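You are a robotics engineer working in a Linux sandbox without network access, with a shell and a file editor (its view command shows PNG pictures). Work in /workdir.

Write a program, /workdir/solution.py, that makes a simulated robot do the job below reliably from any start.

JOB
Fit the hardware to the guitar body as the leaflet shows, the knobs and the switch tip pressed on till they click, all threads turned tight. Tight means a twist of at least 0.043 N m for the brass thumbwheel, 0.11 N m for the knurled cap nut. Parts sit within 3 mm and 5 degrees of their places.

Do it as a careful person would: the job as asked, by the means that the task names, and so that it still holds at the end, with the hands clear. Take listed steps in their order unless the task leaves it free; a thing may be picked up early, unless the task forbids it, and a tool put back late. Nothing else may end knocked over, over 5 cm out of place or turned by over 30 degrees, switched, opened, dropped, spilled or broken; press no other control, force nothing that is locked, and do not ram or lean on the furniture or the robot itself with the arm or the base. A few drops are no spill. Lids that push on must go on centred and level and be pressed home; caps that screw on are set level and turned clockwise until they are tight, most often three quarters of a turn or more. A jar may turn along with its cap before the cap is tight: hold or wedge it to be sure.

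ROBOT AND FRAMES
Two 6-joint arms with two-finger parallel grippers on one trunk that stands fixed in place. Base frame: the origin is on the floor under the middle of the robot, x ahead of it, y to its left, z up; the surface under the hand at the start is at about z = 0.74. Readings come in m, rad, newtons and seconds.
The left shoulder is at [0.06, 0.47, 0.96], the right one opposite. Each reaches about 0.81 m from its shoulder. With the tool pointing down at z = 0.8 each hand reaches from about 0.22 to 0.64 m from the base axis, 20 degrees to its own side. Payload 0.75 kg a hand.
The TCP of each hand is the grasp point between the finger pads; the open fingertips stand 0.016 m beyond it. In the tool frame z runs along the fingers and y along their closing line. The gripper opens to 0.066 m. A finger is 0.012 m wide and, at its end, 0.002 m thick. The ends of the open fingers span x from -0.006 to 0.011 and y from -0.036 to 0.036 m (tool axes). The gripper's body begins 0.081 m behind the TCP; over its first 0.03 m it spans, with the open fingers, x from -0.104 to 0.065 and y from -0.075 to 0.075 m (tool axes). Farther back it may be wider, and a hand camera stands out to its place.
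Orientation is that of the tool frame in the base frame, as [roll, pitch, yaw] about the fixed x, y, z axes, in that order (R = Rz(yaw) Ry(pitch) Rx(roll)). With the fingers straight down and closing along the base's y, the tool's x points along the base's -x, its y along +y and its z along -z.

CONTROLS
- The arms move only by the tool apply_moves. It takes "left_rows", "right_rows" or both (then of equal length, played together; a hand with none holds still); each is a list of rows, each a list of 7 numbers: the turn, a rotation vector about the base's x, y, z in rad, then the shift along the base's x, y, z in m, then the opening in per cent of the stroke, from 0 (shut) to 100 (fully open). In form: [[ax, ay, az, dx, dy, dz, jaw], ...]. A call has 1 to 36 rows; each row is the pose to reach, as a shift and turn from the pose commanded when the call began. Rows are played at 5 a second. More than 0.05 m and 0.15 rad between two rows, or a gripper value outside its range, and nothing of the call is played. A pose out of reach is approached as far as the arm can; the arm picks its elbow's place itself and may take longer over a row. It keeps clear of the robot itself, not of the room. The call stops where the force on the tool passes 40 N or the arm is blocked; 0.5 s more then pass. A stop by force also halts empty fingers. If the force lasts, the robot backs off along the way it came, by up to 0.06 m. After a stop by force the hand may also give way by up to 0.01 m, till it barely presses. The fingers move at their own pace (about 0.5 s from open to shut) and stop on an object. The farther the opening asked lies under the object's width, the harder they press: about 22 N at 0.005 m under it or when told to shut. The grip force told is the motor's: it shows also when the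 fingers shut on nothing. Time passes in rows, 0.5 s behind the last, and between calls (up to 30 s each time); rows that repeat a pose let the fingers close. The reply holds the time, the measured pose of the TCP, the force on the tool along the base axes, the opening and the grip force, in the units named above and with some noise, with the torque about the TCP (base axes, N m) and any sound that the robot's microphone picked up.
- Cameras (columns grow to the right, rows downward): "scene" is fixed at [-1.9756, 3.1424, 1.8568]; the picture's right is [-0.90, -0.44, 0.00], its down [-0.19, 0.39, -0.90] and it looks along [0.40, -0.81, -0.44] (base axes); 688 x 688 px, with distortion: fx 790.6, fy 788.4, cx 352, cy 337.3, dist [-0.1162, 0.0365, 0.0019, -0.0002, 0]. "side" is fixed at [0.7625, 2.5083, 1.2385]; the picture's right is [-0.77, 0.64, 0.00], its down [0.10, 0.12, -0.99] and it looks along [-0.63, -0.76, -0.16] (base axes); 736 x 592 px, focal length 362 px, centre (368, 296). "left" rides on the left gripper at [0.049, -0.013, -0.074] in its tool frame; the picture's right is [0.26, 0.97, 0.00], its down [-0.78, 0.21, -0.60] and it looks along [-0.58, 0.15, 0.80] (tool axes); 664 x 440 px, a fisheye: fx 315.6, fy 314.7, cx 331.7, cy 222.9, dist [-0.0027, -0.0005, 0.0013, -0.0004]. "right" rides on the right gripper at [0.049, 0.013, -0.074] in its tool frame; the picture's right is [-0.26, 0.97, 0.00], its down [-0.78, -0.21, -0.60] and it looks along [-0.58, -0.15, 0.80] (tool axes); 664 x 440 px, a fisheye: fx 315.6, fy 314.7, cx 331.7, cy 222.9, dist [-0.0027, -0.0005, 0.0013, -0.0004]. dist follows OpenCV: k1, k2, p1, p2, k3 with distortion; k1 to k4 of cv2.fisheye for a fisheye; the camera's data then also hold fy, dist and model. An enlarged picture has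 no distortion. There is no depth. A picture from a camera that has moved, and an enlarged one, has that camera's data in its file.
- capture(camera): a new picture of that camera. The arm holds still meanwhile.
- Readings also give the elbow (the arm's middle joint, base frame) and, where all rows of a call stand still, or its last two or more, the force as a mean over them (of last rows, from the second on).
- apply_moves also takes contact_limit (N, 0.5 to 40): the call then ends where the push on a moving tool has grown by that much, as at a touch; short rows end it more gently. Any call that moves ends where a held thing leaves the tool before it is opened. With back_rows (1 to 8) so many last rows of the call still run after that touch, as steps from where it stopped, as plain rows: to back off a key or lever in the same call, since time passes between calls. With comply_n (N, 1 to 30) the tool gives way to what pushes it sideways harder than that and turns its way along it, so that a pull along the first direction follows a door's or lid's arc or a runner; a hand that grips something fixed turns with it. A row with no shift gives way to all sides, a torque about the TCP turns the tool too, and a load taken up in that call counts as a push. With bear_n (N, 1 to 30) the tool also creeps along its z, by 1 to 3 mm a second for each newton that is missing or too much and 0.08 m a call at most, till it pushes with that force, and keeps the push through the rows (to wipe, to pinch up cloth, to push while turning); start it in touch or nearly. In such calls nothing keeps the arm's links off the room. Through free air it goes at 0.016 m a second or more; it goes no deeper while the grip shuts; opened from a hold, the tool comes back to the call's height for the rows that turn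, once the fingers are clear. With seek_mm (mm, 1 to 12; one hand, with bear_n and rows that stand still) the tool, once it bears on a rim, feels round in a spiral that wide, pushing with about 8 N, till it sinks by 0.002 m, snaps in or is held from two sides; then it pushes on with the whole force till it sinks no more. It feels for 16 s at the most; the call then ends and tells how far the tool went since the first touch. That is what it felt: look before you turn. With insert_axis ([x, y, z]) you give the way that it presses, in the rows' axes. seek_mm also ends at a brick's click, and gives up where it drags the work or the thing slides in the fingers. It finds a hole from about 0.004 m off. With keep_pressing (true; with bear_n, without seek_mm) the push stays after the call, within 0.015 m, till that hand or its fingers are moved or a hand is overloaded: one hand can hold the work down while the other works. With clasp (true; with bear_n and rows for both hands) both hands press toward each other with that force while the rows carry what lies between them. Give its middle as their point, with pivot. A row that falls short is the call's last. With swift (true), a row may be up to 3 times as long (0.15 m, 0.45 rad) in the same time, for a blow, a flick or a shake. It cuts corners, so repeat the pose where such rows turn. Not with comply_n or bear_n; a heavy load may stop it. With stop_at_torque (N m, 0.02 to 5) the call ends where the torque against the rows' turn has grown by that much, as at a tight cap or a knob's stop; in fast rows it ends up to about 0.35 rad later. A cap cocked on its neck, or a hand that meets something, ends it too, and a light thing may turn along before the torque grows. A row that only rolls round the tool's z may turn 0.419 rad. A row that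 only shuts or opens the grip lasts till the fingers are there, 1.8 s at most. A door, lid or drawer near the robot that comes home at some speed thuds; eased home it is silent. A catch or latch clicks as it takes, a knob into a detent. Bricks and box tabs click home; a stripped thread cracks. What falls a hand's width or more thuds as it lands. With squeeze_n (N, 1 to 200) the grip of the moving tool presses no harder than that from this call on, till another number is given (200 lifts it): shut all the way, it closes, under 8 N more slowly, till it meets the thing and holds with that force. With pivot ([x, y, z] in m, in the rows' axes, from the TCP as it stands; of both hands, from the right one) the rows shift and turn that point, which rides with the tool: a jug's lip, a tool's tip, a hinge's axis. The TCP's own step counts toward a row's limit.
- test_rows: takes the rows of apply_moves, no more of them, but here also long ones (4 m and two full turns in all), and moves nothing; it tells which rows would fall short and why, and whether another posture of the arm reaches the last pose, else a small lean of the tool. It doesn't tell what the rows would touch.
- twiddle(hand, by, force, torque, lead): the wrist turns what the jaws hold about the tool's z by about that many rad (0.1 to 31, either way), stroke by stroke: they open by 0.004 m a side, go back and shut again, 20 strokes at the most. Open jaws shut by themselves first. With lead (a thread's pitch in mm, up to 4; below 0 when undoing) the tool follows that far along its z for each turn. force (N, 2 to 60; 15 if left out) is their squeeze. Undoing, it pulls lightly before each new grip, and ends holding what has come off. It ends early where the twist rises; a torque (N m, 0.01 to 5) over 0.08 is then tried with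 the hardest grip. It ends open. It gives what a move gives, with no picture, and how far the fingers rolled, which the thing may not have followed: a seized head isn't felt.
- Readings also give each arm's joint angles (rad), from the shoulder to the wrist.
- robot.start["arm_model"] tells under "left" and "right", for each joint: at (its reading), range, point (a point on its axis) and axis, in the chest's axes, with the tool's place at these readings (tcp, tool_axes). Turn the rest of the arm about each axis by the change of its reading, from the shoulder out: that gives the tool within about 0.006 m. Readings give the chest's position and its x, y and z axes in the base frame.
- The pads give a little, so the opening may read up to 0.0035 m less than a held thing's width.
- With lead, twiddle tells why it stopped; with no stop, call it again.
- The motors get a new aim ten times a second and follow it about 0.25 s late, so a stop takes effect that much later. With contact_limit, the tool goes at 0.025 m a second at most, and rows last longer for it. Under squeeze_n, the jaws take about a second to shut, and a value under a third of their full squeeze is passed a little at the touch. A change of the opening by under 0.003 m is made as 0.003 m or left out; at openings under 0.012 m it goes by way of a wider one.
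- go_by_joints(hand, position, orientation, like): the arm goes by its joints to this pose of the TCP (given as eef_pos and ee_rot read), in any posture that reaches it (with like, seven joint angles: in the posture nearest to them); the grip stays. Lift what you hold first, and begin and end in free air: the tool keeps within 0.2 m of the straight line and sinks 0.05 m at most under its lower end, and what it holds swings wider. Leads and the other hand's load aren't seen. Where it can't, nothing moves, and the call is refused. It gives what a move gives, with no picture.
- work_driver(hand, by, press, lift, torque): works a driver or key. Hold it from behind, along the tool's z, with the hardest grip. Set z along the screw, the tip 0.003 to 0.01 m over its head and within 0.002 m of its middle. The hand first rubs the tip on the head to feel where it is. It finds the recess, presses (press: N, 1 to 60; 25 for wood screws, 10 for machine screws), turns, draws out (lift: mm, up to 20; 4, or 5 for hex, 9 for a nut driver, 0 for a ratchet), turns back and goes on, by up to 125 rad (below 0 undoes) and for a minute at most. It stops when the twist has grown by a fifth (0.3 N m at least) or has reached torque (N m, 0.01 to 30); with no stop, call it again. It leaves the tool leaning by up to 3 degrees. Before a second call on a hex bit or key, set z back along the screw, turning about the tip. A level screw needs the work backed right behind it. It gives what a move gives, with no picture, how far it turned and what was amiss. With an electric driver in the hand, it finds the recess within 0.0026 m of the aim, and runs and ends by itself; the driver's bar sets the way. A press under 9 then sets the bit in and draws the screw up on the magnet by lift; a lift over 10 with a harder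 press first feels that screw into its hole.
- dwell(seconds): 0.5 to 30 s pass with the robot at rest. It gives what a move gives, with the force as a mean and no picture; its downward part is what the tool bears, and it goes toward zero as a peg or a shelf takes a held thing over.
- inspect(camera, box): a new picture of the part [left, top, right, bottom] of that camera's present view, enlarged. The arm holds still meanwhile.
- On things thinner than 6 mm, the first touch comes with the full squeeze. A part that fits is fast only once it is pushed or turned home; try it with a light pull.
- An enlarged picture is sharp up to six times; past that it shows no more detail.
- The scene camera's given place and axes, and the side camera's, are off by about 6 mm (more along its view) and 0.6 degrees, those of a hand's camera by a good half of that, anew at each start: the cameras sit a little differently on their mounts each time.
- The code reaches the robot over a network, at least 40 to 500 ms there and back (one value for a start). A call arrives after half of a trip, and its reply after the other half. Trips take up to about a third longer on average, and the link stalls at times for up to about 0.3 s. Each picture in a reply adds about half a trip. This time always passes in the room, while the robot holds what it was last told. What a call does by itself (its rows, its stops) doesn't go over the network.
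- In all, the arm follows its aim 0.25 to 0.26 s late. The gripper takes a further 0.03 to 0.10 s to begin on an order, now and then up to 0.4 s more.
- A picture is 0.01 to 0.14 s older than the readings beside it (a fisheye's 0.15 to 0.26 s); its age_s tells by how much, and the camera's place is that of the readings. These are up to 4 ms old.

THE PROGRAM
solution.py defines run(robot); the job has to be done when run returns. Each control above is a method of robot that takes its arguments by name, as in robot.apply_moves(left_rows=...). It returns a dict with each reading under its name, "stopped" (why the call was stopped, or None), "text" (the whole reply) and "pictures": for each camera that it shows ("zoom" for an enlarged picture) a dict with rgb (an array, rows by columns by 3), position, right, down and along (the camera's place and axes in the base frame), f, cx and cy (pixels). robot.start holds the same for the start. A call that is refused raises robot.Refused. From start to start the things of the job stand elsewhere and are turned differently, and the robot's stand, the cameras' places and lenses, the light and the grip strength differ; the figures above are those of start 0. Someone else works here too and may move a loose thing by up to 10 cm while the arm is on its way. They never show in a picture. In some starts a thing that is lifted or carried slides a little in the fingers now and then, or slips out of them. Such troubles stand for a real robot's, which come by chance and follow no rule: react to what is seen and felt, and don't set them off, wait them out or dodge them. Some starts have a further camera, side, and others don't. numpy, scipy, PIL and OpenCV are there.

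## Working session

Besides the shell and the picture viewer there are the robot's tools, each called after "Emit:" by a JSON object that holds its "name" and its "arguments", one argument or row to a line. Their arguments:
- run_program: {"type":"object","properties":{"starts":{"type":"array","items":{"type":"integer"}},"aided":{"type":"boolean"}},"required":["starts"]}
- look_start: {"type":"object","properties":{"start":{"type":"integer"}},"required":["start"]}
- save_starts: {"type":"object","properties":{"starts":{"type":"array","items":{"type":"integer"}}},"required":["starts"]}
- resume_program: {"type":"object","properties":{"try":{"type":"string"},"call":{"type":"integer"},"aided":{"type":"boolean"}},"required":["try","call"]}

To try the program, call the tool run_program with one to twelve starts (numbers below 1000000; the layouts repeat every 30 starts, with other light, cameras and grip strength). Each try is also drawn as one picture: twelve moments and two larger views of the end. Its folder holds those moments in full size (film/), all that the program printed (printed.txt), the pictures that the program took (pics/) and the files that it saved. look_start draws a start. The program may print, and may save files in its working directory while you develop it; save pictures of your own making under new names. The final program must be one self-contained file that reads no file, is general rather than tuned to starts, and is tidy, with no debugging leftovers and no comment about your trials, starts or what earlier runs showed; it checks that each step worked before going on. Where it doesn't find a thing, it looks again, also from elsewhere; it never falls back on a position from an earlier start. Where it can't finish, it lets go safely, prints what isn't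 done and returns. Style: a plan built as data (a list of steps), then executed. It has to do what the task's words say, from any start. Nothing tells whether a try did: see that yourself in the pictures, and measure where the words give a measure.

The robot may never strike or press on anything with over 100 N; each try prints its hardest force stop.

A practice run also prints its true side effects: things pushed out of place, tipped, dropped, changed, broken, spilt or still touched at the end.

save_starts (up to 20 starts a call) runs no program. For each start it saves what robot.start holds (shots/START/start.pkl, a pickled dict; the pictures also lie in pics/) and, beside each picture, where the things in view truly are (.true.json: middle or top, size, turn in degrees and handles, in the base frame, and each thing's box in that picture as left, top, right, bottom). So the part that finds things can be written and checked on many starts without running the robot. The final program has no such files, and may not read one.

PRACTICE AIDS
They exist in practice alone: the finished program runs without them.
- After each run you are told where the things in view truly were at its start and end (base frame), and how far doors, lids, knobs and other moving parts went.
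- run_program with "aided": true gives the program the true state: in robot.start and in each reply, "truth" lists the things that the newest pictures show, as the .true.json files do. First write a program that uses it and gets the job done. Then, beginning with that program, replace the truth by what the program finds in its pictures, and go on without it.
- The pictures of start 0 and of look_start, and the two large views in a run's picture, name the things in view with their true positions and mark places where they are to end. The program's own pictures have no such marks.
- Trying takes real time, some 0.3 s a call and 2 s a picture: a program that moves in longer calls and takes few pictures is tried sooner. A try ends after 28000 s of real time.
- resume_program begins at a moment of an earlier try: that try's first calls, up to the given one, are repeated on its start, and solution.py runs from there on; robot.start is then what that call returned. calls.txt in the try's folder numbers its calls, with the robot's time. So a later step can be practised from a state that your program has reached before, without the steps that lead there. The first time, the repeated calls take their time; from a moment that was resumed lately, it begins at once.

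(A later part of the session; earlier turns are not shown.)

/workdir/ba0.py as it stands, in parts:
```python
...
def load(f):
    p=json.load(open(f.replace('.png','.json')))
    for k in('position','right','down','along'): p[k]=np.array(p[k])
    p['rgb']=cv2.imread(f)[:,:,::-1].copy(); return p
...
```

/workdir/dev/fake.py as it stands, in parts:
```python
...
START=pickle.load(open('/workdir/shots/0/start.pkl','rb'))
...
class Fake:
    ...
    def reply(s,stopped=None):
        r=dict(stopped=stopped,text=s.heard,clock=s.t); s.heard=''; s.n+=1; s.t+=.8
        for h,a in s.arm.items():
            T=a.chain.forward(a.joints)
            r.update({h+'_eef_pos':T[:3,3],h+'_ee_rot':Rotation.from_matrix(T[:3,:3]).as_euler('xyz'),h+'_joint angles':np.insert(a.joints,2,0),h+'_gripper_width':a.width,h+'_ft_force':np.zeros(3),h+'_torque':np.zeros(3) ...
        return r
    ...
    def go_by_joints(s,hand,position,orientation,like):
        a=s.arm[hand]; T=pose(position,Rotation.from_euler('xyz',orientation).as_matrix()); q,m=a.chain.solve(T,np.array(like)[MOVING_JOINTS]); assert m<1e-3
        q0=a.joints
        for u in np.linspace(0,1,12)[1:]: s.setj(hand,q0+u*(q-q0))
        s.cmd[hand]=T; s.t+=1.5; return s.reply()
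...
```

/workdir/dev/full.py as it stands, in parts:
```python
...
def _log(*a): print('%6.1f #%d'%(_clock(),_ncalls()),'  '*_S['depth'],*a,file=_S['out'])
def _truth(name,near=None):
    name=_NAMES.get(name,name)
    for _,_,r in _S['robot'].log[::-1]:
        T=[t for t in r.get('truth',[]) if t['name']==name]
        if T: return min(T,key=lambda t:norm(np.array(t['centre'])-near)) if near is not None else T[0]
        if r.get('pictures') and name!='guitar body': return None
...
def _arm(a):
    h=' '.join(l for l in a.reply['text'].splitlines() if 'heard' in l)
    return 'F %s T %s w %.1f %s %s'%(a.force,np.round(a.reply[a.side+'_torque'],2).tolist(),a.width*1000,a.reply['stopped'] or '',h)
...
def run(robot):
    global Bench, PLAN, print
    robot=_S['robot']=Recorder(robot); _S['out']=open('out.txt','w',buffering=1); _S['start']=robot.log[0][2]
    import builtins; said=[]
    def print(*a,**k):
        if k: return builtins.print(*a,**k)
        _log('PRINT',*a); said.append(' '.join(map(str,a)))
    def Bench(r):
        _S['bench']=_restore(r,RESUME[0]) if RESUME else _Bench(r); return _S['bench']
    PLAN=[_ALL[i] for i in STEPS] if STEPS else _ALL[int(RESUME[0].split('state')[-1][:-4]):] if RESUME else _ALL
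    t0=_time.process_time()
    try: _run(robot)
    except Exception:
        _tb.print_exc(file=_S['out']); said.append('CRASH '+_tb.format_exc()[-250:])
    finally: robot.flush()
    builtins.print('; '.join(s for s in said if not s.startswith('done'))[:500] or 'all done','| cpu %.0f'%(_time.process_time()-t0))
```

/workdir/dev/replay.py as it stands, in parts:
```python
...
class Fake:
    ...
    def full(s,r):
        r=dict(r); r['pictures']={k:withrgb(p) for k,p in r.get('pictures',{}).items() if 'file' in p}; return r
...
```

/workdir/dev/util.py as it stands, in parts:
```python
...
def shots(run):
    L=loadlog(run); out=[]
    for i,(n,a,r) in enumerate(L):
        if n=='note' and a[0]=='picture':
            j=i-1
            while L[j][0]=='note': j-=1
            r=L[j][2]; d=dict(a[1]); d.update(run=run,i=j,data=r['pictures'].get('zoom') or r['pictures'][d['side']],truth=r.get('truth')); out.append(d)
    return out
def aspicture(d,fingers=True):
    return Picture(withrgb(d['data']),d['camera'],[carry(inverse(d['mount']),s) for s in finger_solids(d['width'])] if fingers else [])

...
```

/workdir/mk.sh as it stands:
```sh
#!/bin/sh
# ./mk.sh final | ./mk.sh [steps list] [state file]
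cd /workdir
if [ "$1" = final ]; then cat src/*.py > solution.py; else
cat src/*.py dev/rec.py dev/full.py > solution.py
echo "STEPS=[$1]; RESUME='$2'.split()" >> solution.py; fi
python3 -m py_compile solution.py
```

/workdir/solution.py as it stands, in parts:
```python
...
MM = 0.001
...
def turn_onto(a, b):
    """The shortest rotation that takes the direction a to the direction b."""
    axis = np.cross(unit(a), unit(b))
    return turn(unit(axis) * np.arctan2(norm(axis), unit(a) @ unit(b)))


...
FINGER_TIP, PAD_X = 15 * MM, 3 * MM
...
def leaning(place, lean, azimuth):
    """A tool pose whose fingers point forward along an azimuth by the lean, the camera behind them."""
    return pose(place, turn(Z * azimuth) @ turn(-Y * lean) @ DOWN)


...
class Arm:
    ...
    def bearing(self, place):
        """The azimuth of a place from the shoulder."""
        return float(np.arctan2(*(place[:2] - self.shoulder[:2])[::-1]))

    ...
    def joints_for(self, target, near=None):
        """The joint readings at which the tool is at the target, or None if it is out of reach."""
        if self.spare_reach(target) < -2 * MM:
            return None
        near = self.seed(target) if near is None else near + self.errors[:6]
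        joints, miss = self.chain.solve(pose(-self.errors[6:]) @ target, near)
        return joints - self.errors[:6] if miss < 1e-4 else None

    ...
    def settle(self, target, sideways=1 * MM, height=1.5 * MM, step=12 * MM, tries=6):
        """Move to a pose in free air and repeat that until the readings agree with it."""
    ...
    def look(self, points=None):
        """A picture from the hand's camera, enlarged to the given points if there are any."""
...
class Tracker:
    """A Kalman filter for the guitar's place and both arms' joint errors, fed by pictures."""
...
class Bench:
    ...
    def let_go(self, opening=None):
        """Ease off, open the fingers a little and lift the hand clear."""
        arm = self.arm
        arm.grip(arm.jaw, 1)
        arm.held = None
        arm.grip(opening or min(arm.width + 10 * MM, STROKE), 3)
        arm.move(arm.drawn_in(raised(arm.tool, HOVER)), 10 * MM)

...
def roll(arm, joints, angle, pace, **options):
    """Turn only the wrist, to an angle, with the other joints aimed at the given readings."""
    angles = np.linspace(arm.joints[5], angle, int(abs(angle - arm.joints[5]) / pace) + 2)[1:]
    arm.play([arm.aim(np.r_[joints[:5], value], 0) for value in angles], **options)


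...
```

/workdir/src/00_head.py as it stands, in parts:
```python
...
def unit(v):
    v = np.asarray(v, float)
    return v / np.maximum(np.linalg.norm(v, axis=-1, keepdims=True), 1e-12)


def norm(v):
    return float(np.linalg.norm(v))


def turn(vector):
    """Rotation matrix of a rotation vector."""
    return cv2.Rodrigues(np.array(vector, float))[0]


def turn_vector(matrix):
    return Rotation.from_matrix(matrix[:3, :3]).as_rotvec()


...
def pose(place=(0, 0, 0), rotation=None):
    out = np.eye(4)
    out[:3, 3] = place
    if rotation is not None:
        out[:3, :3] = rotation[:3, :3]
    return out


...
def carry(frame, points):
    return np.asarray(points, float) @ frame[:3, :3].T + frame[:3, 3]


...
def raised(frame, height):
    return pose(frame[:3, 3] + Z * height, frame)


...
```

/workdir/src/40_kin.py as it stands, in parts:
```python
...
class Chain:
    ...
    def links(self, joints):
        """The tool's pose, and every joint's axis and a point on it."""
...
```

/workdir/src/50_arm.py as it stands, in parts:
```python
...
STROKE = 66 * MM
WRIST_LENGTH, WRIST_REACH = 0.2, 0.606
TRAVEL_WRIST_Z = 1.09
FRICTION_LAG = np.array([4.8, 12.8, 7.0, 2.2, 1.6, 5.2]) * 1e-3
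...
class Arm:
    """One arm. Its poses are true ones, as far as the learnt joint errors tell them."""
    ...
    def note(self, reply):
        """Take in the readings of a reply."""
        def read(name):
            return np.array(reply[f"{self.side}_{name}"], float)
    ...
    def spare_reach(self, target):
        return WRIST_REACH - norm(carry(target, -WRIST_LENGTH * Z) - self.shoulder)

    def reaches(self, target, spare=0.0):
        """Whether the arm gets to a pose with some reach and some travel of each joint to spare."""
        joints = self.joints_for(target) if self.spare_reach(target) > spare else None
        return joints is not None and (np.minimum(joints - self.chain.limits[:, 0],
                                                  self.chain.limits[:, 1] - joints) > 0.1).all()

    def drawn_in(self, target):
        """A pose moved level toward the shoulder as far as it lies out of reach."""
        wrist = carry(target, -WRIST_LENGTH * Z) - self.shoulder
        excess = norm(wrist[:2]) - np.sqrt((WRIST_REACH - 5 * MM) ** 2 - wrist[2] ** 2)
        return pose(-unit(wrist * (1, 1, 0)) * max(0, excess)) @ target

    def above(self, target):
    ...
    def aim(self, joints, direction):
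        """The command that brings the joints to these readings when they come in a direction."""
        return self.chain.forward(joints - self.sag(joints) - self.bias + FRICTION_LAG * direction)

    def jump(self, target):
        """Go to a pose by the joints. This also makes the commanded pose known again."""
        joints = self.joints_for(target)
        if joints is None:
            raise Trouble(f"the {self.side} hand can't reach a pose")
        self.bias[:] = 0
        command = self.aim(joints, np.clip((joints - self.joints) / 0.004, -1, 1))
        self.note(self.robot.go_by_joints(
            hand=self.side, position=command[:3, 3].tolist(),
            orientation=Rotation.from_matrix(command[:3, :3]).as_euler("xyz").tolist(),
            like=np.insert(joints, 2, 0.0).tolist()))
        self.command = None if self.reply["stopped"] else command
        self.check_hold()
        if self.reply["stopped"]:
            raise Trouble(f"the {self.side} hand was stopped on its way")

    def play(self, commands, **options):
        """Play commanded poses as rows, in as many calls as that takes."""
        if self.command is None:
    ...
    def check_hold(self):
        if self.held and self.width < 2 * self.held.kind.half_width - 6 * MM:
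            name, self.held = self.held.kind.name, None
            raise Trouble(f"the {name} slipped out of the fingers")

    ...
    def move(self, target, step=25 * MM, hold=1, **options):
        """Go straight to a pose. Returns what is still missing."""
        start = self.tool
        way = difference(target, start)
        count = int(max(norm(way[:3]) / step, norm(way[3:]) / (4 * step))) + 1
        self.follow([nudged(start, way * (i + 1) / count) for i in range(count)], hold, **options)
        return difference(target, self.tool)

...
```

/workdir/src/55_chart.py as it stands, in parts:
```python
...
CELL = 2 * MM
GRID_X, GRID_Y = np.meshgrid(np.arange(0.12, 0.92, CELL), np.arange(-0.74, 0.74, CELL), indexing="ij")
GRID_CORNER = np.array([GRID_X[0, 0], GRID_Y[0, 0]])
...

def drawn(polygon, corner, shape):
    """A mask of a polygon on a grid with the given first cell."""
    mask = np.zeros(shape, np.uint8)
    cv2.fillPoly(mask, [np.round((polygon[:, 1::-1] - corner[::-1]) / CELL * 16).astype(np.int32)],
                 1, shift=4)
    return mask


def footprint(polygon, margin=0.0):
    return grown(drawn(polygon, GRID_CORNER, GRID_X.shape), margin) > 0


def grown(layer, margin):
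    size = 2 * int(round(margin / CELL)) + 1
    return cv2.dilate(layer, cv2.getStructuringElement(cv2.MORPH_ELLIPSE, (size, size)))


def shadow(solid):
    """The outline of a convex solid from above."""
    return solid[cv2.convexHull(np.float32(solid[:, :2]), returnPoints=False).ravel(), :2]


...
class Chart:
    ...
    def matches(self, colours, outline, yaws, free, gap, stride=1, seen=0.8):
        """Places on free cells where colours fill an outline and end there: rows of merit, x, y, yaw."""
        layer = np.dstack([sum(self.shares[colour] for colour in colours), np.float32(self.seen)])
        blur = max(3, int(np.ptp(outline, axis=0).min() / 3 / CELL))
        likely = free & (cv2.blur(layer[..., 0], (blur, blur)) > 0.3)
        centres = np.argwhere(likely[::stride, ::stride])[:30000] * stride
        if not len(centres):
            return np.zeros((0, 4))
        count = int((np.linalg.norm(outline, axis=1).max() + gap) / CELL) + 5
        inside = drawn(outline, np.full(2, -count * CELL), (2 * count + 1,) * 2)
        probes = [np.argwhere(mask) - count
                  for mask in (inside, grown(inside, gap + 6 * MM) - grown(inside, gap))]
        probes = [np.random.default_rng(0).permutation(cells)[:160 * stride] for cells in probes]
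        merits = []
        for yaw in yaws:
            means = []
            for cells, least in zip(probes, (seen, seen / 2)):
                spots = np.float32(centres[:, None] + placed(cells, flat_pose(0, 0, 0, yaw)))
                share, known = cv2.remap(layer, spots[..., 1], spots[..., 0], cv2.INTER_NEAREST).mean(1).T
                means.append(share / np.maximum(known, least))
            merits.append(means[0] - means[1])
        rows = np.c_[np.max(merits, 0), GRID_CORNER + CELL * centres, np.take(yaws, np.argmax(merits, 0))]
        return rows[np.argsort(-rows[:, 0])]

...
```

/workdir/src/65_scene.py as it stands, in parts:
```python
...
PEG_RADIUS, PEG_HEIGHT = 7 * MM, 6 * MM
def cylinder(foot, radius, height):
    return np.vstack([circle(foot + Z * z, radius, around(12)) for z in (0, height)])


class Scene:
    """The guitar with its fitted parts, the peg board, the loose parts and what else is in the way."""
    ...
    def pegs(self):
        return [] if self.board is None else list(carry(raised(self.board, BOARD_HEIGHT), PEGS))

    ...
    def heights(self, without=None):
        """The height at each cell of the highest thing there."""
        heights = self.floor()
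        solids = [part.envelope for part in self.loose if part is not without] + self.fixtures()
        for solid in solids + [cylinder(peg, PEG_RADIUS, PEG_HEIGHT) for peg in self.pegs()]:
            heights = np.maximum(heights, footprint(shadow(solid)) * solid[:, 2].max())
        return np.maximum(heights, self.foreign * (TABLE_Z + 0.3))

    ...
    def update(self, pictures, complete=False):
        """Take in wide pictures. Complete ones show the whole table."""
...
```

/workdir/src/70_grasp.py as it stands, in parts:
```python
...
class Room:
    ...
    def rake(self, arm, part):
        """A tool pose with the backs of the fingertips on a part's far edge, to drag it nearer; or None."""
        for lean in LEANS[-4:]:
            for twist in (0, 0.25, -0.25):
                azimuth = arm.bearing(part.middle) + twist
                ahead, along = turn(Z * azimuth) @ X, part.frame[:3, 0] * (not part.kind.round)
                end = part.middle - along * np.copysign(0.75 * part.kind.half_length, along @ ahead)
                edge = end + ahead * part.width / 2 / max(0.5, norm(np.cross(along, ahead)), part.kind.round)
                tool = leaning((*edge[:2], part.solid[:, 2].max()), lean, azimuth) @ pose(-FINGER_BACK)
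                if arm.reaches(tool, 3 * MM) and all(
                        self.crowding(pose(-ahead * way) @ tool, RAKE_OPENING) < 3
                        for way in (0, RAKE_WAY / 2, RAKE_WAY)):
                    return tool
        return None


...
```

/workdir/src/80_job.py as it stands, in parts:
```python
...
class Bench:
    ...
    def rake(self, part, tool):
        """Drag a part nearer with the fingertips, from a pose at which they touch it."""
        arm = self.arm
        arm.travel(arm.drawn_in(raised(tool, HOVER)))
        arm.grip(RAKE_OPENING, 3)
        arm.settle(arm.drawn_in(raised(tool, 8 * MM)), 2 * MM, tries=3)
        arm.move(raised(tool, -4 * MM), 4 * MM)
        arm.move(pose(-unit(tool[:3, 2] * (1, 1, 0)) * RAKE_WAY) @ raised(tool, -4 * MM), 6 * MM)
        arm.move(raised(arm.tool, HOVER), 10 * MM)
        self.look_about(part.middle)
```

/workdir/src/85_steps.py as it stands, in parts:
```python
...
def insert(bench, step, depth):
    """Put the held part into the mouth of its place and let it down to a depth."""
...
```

```bash
cd /workdir; cat > t25.py <<'E'
__name__='x'
exec(open('dev/fake.py').read())
a=Arm(types.SimpleNamespace(start=START),'left')
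for j2 in (1.12,1.19,1.222):
  for j3 in (.035,.2,.4,.6,.8,1.0,1.2):
    T,ax,P=a.chain.links([0,j2,j3,0,1,0]); w=P[4]-P[1]; e=P[2]-P[1]
    print(j2,j3,'elbow',e[[0,2]],'wrist',w[[0,2]],'r %.3f fore %.4f'%(norm(w),norm(w-e)))
print(a.chain.shoulder,P[0])
E
python3 t25.py
```

```text
1.12 0.035 elbow [0.296 0.077] wrist [0.57  0.198] r 0.604 fore 0.3000
1.12 0.2 elbow [0.296 0.077] wrist [0.587 0.152] r 0.606 fore 0.3000
1.12 0.4 elbow [0.296 0.077] wrist [0.596 0.092] r 0.603 fore 0.3000
1.12 0.6 elbow [0.296 0.077] wrist [0.593 0.032] r 0.594 fore 0.3000
1.12 0.8 elbow [0.296 0.077] wrist [ 0.578 -0.026] r 0.578 fore 0.3000
1.12 1.0 elbow [0.296 0.077] wrist [ 0.552 -0.08 ] r 0.558 fore 0.3000
1.12 1.2 elbow [0.296 0.077] wrist [ 0.516 -0.127] r 0.531 fore 0.3000
1.19 0.035 elbow [0.301 0.056] wrist [0.583 0.158] r 0.604 fore 0.3000
1.19 0.2 elbow [0.301 0.056] wrist [0.596 0.11 ] r 0.606 fore 0.3000
1.19 0.4 elbow [0.301 0.056] wrist [0.601 0.05 ] r 0.603 fore 0.3000
1.19 0.6 elbow [0.301 0.056] wrist [ 0.593 -0.009] r 0.594 fore 0.3000
1.19 0.8 elbow [0.301 0.056] wrist [ 0.575 -0.066] r 0.578 fore 0.3000
1.19 1.0 elbow [0.301 0.056] wrist [ 0.545 -0.118] r 0.558 fore 0.3000
1.19 1.2 elbow [0.301 0.056] wrist [ 0.505 -0.163] r 0.531 fore 0.3000
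1.222 0.035 elbow [0.302 0.047] wrist [0.588 0.139] r 0.604 fore 0.3000
1.222 0.2 elbow [0.302 0.047] wrist [0.599 0.091] r 0.606 fore 0.3000
1.222 0.4 elbow [0.302 0.047] wrist [0.602 0.031] r 0.603 fore 0.3000
1.222 0.6 elbow [0.302 0.047] wrist [ 0.593 -0.028] r 0.594 fore 0.3000
1.222 0.8 elbow [0.302 0.047] wrist [ 0.572 -0.084] r 0.578 fore 0.3000
1.222 1.0 elbow [0.302 0.047] wrist [ 0.541 -0.135] r 0.558 fore 0.3000
1.222 1.2 elbow [0.302 0.047] wrist [ 0.5   -0.179] r 0.531 fore 0.3000
[0.06 0.47 0.96] [0.06  0.47  0.912]
```

```bash
cd /workdir; python3 - <<'E'
def sub(p,a,b):
    s=open(p).read(); assert a in s,(p,a); open(p,'w').write(s.replace(a,b,1))
f='src/50_arm.py'
sub(f,'''WRIST_LENGTH, WRIST_REACH = 0.2, 0.606
''','''UPPER_ARM, FOREARM, WRIST_LENGTH = 0.306, 0.3, 0.2
LOWEST_ELBOW = 0.053
JOINT_MARGIN = np.array([0.1, 0.015, 0.1, 0.1, 0.1, 0.1])
''')
sub(f,'''        return WRIST_REACH - norm(carry(target, -WRIST_LENGTH * Z) - self.shoulder)
''','''        """How much farther out the wrist could go than a pose needs it to."""
        wrist = carry(target, -WRIST_LENGTH * Z) - self.shoulder
        elbow = max(LOWEST_ELBOW, wrist[2] * UPPER_ARM / (UPPER_ARM + FOREARM))
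        spans = np.array([UPPER_ARM, FOREARM]) ** 2 - np.array([elbow, wrist[2] - elbow]) ** 2
        return np.sqrt(np.maximum(spans, 0)).sum() - norm(wrist[:2])
''')
sub(f,'''self.chain.limits[:, 1] - joints) > 0.1).all()''','''self.chain.limits[:, 1] - joints) > JOINT_MARGIN).all()''')
sub(f,'''        excess = norm(wrist[:2]) - np.sqrt((WRIST_REACH - 5 * MM) ** 2 - wrist[2] ** 2)
        return pose(-unit(wrist * (1, 1, 0)) * max(0, excess)) @ target
''','''        return pose(unit(wrist * (1, 1, 0)) * min(0, self.spare_reach(target) - 3 * MM)) @ target
''')
sub(f,'''        command = self.aim(joints, np.clip((joints - self.joints) / 0.004, -1, 1))
        self.note(self.robot.go_by_joints(
            hand=self.side, position=command[:3, 3].tolist(),
            orientation=Rotation.from_matrix(command[:3, :3]).as_euler("xyz").tolist(),
            like=np.insert(joints, 2, 0.0).tolist()))
        self.command = None if self.reply["stopped"] else command
        self.check_hold()
''','''        command = self.aim(joints, np.clip((joints - self.joints) / 0.004, -1, 1))
        try:
            self.note(self.robot.go_by_joints(
                hand=self.side, position=command[:3, 3].tolist(),
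                orientation=Rotation.from_matrix(command[:3, :3]).as_euler("xyz").tolist(),
                like=np.insert(joints, 2, 0.0).tolist()))
            self.command = None if self.reply["stopped"] else command
            self.check_hold()
        except self.robot.Refused:
            count = int(abs(joints - self.joints).max() / 0.1) + 1
            self.play([self.aim(between, 0) for between in np.linspace(self.joints, joints, count + 1)[1:]])
''')
sub('src/70_grasp.py','0.75 * part.kind.half_length','0.8 * part.kind.half_length')
sub('src/70_grasp.py','if arm.reaches(tool, 3 * MM) and all(','if arm.reaches(tool, 2 * MM) and all(')
sub('src/80_job.py','''        arm.move(raised(tool, -4 * MM), 4 * MM)
''','''        arm.move(arm.drawn_in(raised(tool, -4 * MM)), 4 * MM)
''')
E
export OMP_NUM_THREADS=1; python3 dev/fake.py 26 3 > /tmp/f1.txt & python3 dev/fake.py 29 12; wait; cat /tmp/f1.txt; grep -rl "no way" runs/*/out.txt runs/*/printed.txt 2>/dev/null | head; python3 - <<'E'
import pickle,glob,numpy as np
np.set_printoptions(precision=2,suppress=True)
for f in sorted(glob.glob('/workdir/runs/*/log.pkl')):
    L=pickle.load(open(f,'rb')); last=None
    for e in L:
        if not isinstance(e,tuple) or len(e)!=3 or not isinstance(e[2],dict): continue
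        if 'refused' in e[2] and 'no way' in e[2]['refused']: h=e[1]['hand']; print(f[14:30],h,np.array(last[h+'_eef_pos']),np.array(last[h+'_joint angles']),'->',np.array(e[1]['position']),np.array(e[1].get('like',[])))
        if 'clock' in e[2]: last=e[2]
E
```

```text
29 t819 n448 cpu24 yaw-32 put cap nut 378,-368; put knob 430,-488; rake tailpiece; put tailpiece 430,400 || []
12 t775 n422 cpu21 yaw-32 put cap nut 458,-432; put knob 414,-414 || []
26 t777 n423 cpu25 yaw-32 rake bridge; body hits 3; put cap nut 418,-436 || []
3 t745 n404 cpu24 yaw-32 put knob 430,-444 || []
runs/013_start180/printed.txt
runs/013_start30/printed.txt
runs/014_start124/printed.txt
runs/014_start154/printed.txt
runs/014_start184/printed.txt
runs/014_start34/printed.txt
runs/014_start4/printed.txt
runs/014_start64/printed.txt
runs/014_start94/printed.txt
013_start180/log left [0.26 0.38 0.98] [ 0.41 -0.41  0.    2.26 -0.    1.3   0.41] -> [0.38 0.05 0.96] [0.92 0.64 0.   0.99 0.   1.53 0.92]
013_start30/log. left [0.26 0.38 0.98] [ 0.41 -0.4   0.    2.25  0.    1.3   0.4 ] -> [0.38 0.05 0.96] [0.92 0.64 0.   0.99 0.   1.53 0.92]
014_start124/log left [0.27 0.38 0.98] [ 0.41 -0.41  0.    2.25 -0.    1.3   0.41] -> [0.38 0.05 0.96] [0.92 0.64 0.   0.98 0.   1.53 0.92]
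014_start154/log left [0.27 0.38 0.98] [ 0.4  -0.41  0.    2.25  0.    1.3   0.4 ] -> [0.38 0.05 0.96] [0.92 0.64 0.   0.99 0.   1.53 0.92]
014_start184/log left [0.27 0.38 0.98] [ 0.4  -0.41  0.    2.25  0.    1.3   0.4 ] -> [0.38 0.05 0.96] [0.92 0.64 0.   0.99 0.   1.53 0.92]
014_start34/log. left [0.27 0.38 0.98] [ 0.41 -0.41  0.    2.26 -0.    1.3   0.41] -> [0.38 0.05 0.96] [0.92 0.64 0.   0.99 0.   1.53 0.92]
014_start4/log.p left [0.27 0.38 0.98] [ 0.41 -0.41  0.    2.25  0.    1.3   0.4 ] -> [0.38 0.05 0.96] [0.92 0.64 0.   0.98 0.   1.53 0.92]
014_start64/log. left [0.27 0.38 0.98] [ 0.41 -0.41  0.    2.25 -0.    1.3   0.41] -> [0.38 0.05 0.96] [0.92 0.64 0.   0.99 0.   1.53 0.92]
014_start94/log. left [0.27 0.38 0.98] [ 0.4  -0.41  0.    2.25 -0.    1.3   0.4 ] -> [0.38 0.05 0.96] [0.92 0.64 0.   0.99 0.   1.53 0.92]
```

```bash
cd /workdir; cat >> dev/full.py <<'E'
def ticket(name):
    for i in range(99):
        try: _os.mkdir(f'/tmp/ticket_{name}_{i}'); return i
        except FileExistsError: pass
def overtighten(bench,step):
    arm=bench.arm; axis=carry(bench.tracker.guitar,np.r_[step.seat[:2,3],step.fingertips+FINGER_TIP]); arm.jaw=2*step.kind.half_width+11*MM
    arm.move(leaning(axis,0,arm.bearing(axis)),10*MM); roll(arm,arm.joints,-1.5,.4)
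    tool=pose(axis,turn_onto(arm.tool[:3,2],-Z)@arm.tool[:3,:3]); arm.settle(tool,.7*MM,1*MM); q=arm.joints_for(tool,arm.joints); arm.jaw=0; arm.heard=''
    arm.play([arm.aim(q,0)]*4); v=0
    for k in range(26):
        if k%3==0: arm.look(); _log('OT truth',_truth(step.kind.name,axis))
        v+=.04 if k<12 else .15
        arm.play([arm.aim(q+np.eye(6)[5]*v,0)]*3); _log('OT cmd %.2f at %.3f Tz %.3f'%(v,arm.joints[5]-q[5],arm.reply['right_torque'][2]),_arm(arm))
        if arm.heard: break
    bench.let_go(); arm.look(); _log('OT truth',_truth(step.kind.name,axis))
E
cat > /tmp/exp.py <<'E'
_T=ticket('ot1')
if _T<2:
    _so=sign_off
    def sign_off(bench,step,part):
        _so(bench,step,part)
        if step.torque and 'far' in step.title: overtighten(bench,step)
E
./mk.sh; cat /tmp/exp.py >> solution.py
OMP_NUM_THREADS=1 python3 -m cProfile -s cumtime dev/fake.py 9 | head -40 | cut -c1-130; /usr/bin/time -v python3 t19.py 2>&1 | grep -e Maximum -e Elapsed; free -m
```

```text
9 t719 n390 cpu59 yaw-32  || []
         6577978 function calls (6562783 primitive calls) in 60.687 seconds

   Ordered by: cumulative time

   ncalls  tottime  percall  cumtime  percall filename:lineno(function)
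    418/1    0.035    0.000   60.698   60.698 {built-in method builtins.exec}
        1    0.001    0.001   60.698   60.698 fake.py:1(<module>)
        1    0.001    0.001   58.747   58.747 fake.py:118(trial)
        1    0.000    0.000   58.728   58.728 90_plan.py:87(run)
       13    0.000    0.000   58.425    4.494 90_plan.py:63(carry_out)
        4    0.000    0.000   32.385    8.096 85_steps.py:311(screw_on)
      317    0.070    0.000   31.333    0.099 50_arm.py:141(play)
      317    0.140    0.000   28.280    0.089 fake.py:60(apply_moves)
       11    0.001    0.000   22.695    2.063 85_steps.py:93(fetch)
        4    0.006    0.002   19.784    4.946 85_steps.py:279(turn_tight)
      101   13.503    0.134   19.220    0.190 65_scene.py:45(heights)
     2216    0.324    0.000   18.256    0.008 fake.py:32(setj)
     2801    0.846    0.000   15.982    0.006 40_kin.py:34(solve)
       22    0.011    0.000   14.358    0.653 85_steps.py:97(fitting_grasp)
        4    0.000    0.000   13.032    3.258 85_steps.py:210(set_in)
    23998    4.176    0.000   10.971    0.000 40_kin.py:18(links)
      170    0.018    0.000   10.623    0.062 50_arm.py:176(move)
      172    0.030    0.000   10.579    0.062 50_arm.py:163(follow)
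       75    0.003    0.000   10.420    0.139 50_arm.py:208(grip)
       11    0.001    0.000   10.267    0.933 80_job.py:104(find)
        3    0.000    0.000   10.251    3.417 85_steps.py:230(press_on)
       48    0.014    0.000    9.769    0.204 85_steps.py:251(roll)
    13553    0.388    0.000    9.191    0.001 00_head.py:89(difference)
    19058    0.059    0.000    8.604    0.000 40_kin.py:27(forward)
    13553    2.815    0.000    7.809    0.001 00_head.py:42(turn_vector)
      725    0.034    0.000    7.188    0.010 50_arm.py:93(joints_for)
        9    0.009    0.001    7.023    0.780 85_steps.py:161(insert)
       49    0.003    0.000    6.586    0.134 50_arm.py:184(travel)
       11    0.007    0.001    6.056    0.551 85_steps.py:121(line_up)
       22    0.152    0.007    5.978    0.272 70_grasp.py:79(grasps)
       11    0.002    0.000    5.158    0.469 80_job.py:166(pick)
       57    0.010    0.000    5.015    0.088 __init__.py:1(<module>)
     2477    0.450    0.000    4.921    0.002 70_grasp.py:71(crowding)
     4940    0.169    0.000    4.159    0.001 40_kin.py:30(jacobian)
               total        used        free      shared  buff/cache   available
Mem:            3984         336        3599          13         270        3648
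Swap:              0           0           0
```

```bash
cd /workdir; python3 - <<'E'
def sub(p,a,b):
    s=open(p).read(); assert a in s,(p,a); open(p,'w').write(s.replace(a,b,1))
sub('src/55_chart.py','''def drawn(polygon, corner, shape):
    """A mask of a polygon on a grid with the given first cell."""
    mask = np.zeros(shape, np.uint8)
    cv2.fillPoly(mask, [np.round((polygon[:, 1::-1] - corner[::-1]) / CELL * 16).astype(np.int32)],
                 1, shift=4)
    return mask


def footprint(polygon, margin=0.0):
    return grown(drawn(polygon, GRID_CORNER, GRID_X.shape), margin) > 0
''','''def painted(layer, polygon, value=1, corner=GRID_CORNER):
    """Fill a polygon on a layer whose first cell lies at the corner."""
    points = np.round((polygon[:, 1::-1] - corner[::-1]) / CELL * 16).astype(np.int32)
    return cv2.fillPoly(layer, [points], value, shift=4)


def footprint(polygon, margin=0.0):
    return grown(painted(np.zeros(GRID_X.shape, np.uint8), polygon), margin) > 0
''')
sub('src/55_chart.py','inside = drawn(outline, np.full(2, -count * CELL), (2 * count + 1,) * 2)','inside = painted(np.zeros((2 * count + 1,) * 2, np.uint8), outline, 1, np.full(2, -count * CELL))')
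sub('src/65_scene.py','''        for solid in solids + [cylinder(peg, PEG_RADIUS, PEG_HEIGHT) for peg in self.pegs()]:
            heights = np.maximum(heights, footprint(shadow(solid)) * solid[:, 2].max())
''','''        solids += [cylinder(peg, PEG_RADIUS, PEG_HEIGHT) for peg in self.pegs()]
        for solid in sorted(solids, key=lambda solid: solid[:, 2].max()):
            painted(heights, shadow(solid), solid[:, 2].max())
''')
sub('src/00_head.py','''    return Rotation.from_matrix(matrix[:3, :3]).as_rotvec()
''','''    sine = (matrix[(2, 0, 1), (1, 2, 0)] - matrix[(1, 2, 0), (2, 0, 1)]) / 2
    cosine = (np.trace(matrix[:3, :3]) - 1) / 2
    if cosine < -0.9:
        return Rotation.from_matrix(matrix[:3, :3]).as_rotvec()
    return sine / np.sinc(np.arctan2(norm(sine), cosine) / np.pi)
''')
sub('dev/full.py',"'| cpu %.0f'%(_time.process_time()-t0))","'| cpu %.0f rss %d'%(_time.process_time()-t0,__import__('resource').getrusage(0).ru_maxrss/1000))")
sub('dev/full.py',"if not s.startswith('done'))[:500]","if not s.startswith(('done','NOT')))[:300]+' | left %d'%sum(s.startswith('NOT') for s in said)")
E
cat t19.py | head -30; cat > /tmp/m.py <<'E'
exec(open('/workdir/dev/util.py').read())
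import resource
for v in np.random.default_rng(0).normal(size=(200,3))*1.2: assert norm(turn(turn_vector(turn(v)))-turn(v))<1e-9
S=[s for s in shots('018_start1') if s['tag']=='wide_picture'][1:11]
P=[aspicture(d) for d in S]
for p,d in zip(P,S): p.cloth=d['cloth']
tr=Tracker([]); tr.place=S[-1]['place']; sc=Scene(tr); t=time.time(); print(resource.getrusage(0).ru_maxrss)
sc.update(P,True); print(len(sc.loose),time.time()-t,resource.getrusage(0).ru_maxrss); t=time.time(); h=sc.heights(); print(time.time()-t,np.unique(h.round(3)))
E
python3 /tmp/m.py; OMP_NUM_THREADS=1 python3 dev/fake.py 9; ./mk.sh; cat /tmp/exp.py >> solution.py
```

```text
exec(open('dev/util.py').read())
S=pickle.load(open('pics2.pkl','rb'))
NAME={'thumbwheel':'brass thumbwheel','cap nut':'knurled cap nut','knob':'control knob','switch tip':'switch tip','bridge':'bridge','tailpiece':'stop tailpiece','cream pickup':'cream pickup','black pickup':'black pickup'}
ims=[]; scenes={}
for run in sorted({d['run'] for d in S}):
    D=[d for d in S if d['run']==run and d['tag']==('survey',)][:10]
    P=[aspicture(d) for d in D]; cl={}
    for side,name in ((P[:5],'left'),(P[5:],'right')):
        cl[name]=c=np.median([cloth_tone(p) for p in side],0)
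        for p in side: p.cloth=c
    T={(t['name'],tuple(t['centre'])):t for d in D for t in d['truth']}.values(); G=[t for t in T if t['name']=='guitar body'][0]
    tr=Tracker([]); tr.place[:]=G['centre'][0],G['centre'][1]-.018,0; sc=Scene(tr)
    t0=time.time(); sc.update(P,True); B=[t for t in T if t['name']=='peg board'][0]
    print(run,'%.1fs'%(time.time()-t0),'board',(sc.board[:2,3]-B['centre'][:2])*1000,round((np.degrees(yaw_of(sc.board))-B['yaw']+90)%180-90,1))
    o=[]
    for p in sc.loose:
        t=min(T,key=lambda t:norm((t['centre']-p.middle)[:2]))
        o.append('%s %.2f e%.0f%s%s'%(p.kind.name[-6:],p.merit,1000*norm((t['centre']-p.middle)[:2]),'' if p.kind.round else ' y%.0f'%((np.degrees(yaw_of(p.frame))-t['yaw'])%180-90),'' if t['name']==NAME[p.kind.name] else ' WRONG'))
    print('  ',len(o),'; '.join(o)); scenes[run]=(sc,cl)
    ims.append(cv2.applyColorMap(np.clip((sc.heights()-.74)*4000,0,255).astype(np.uint8)[::-1,::-1],cv2.COLORMAP_JET))
pickle.dump(scenes,open('scenes.pkl','wb')); sheet(ims[:4],2)
142780
11 19.476491689682007 234448
0.027876853942871094 [0.74  0.75  0.753 0.754 0.755 0.756 0.757 0.765 0.768 0.782 0.783 0.785 0.787 0.788 0.796 0.801 0.805 0.806 1.04 ]
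9 t719 n390 cpu33 yaw-32  || []
```

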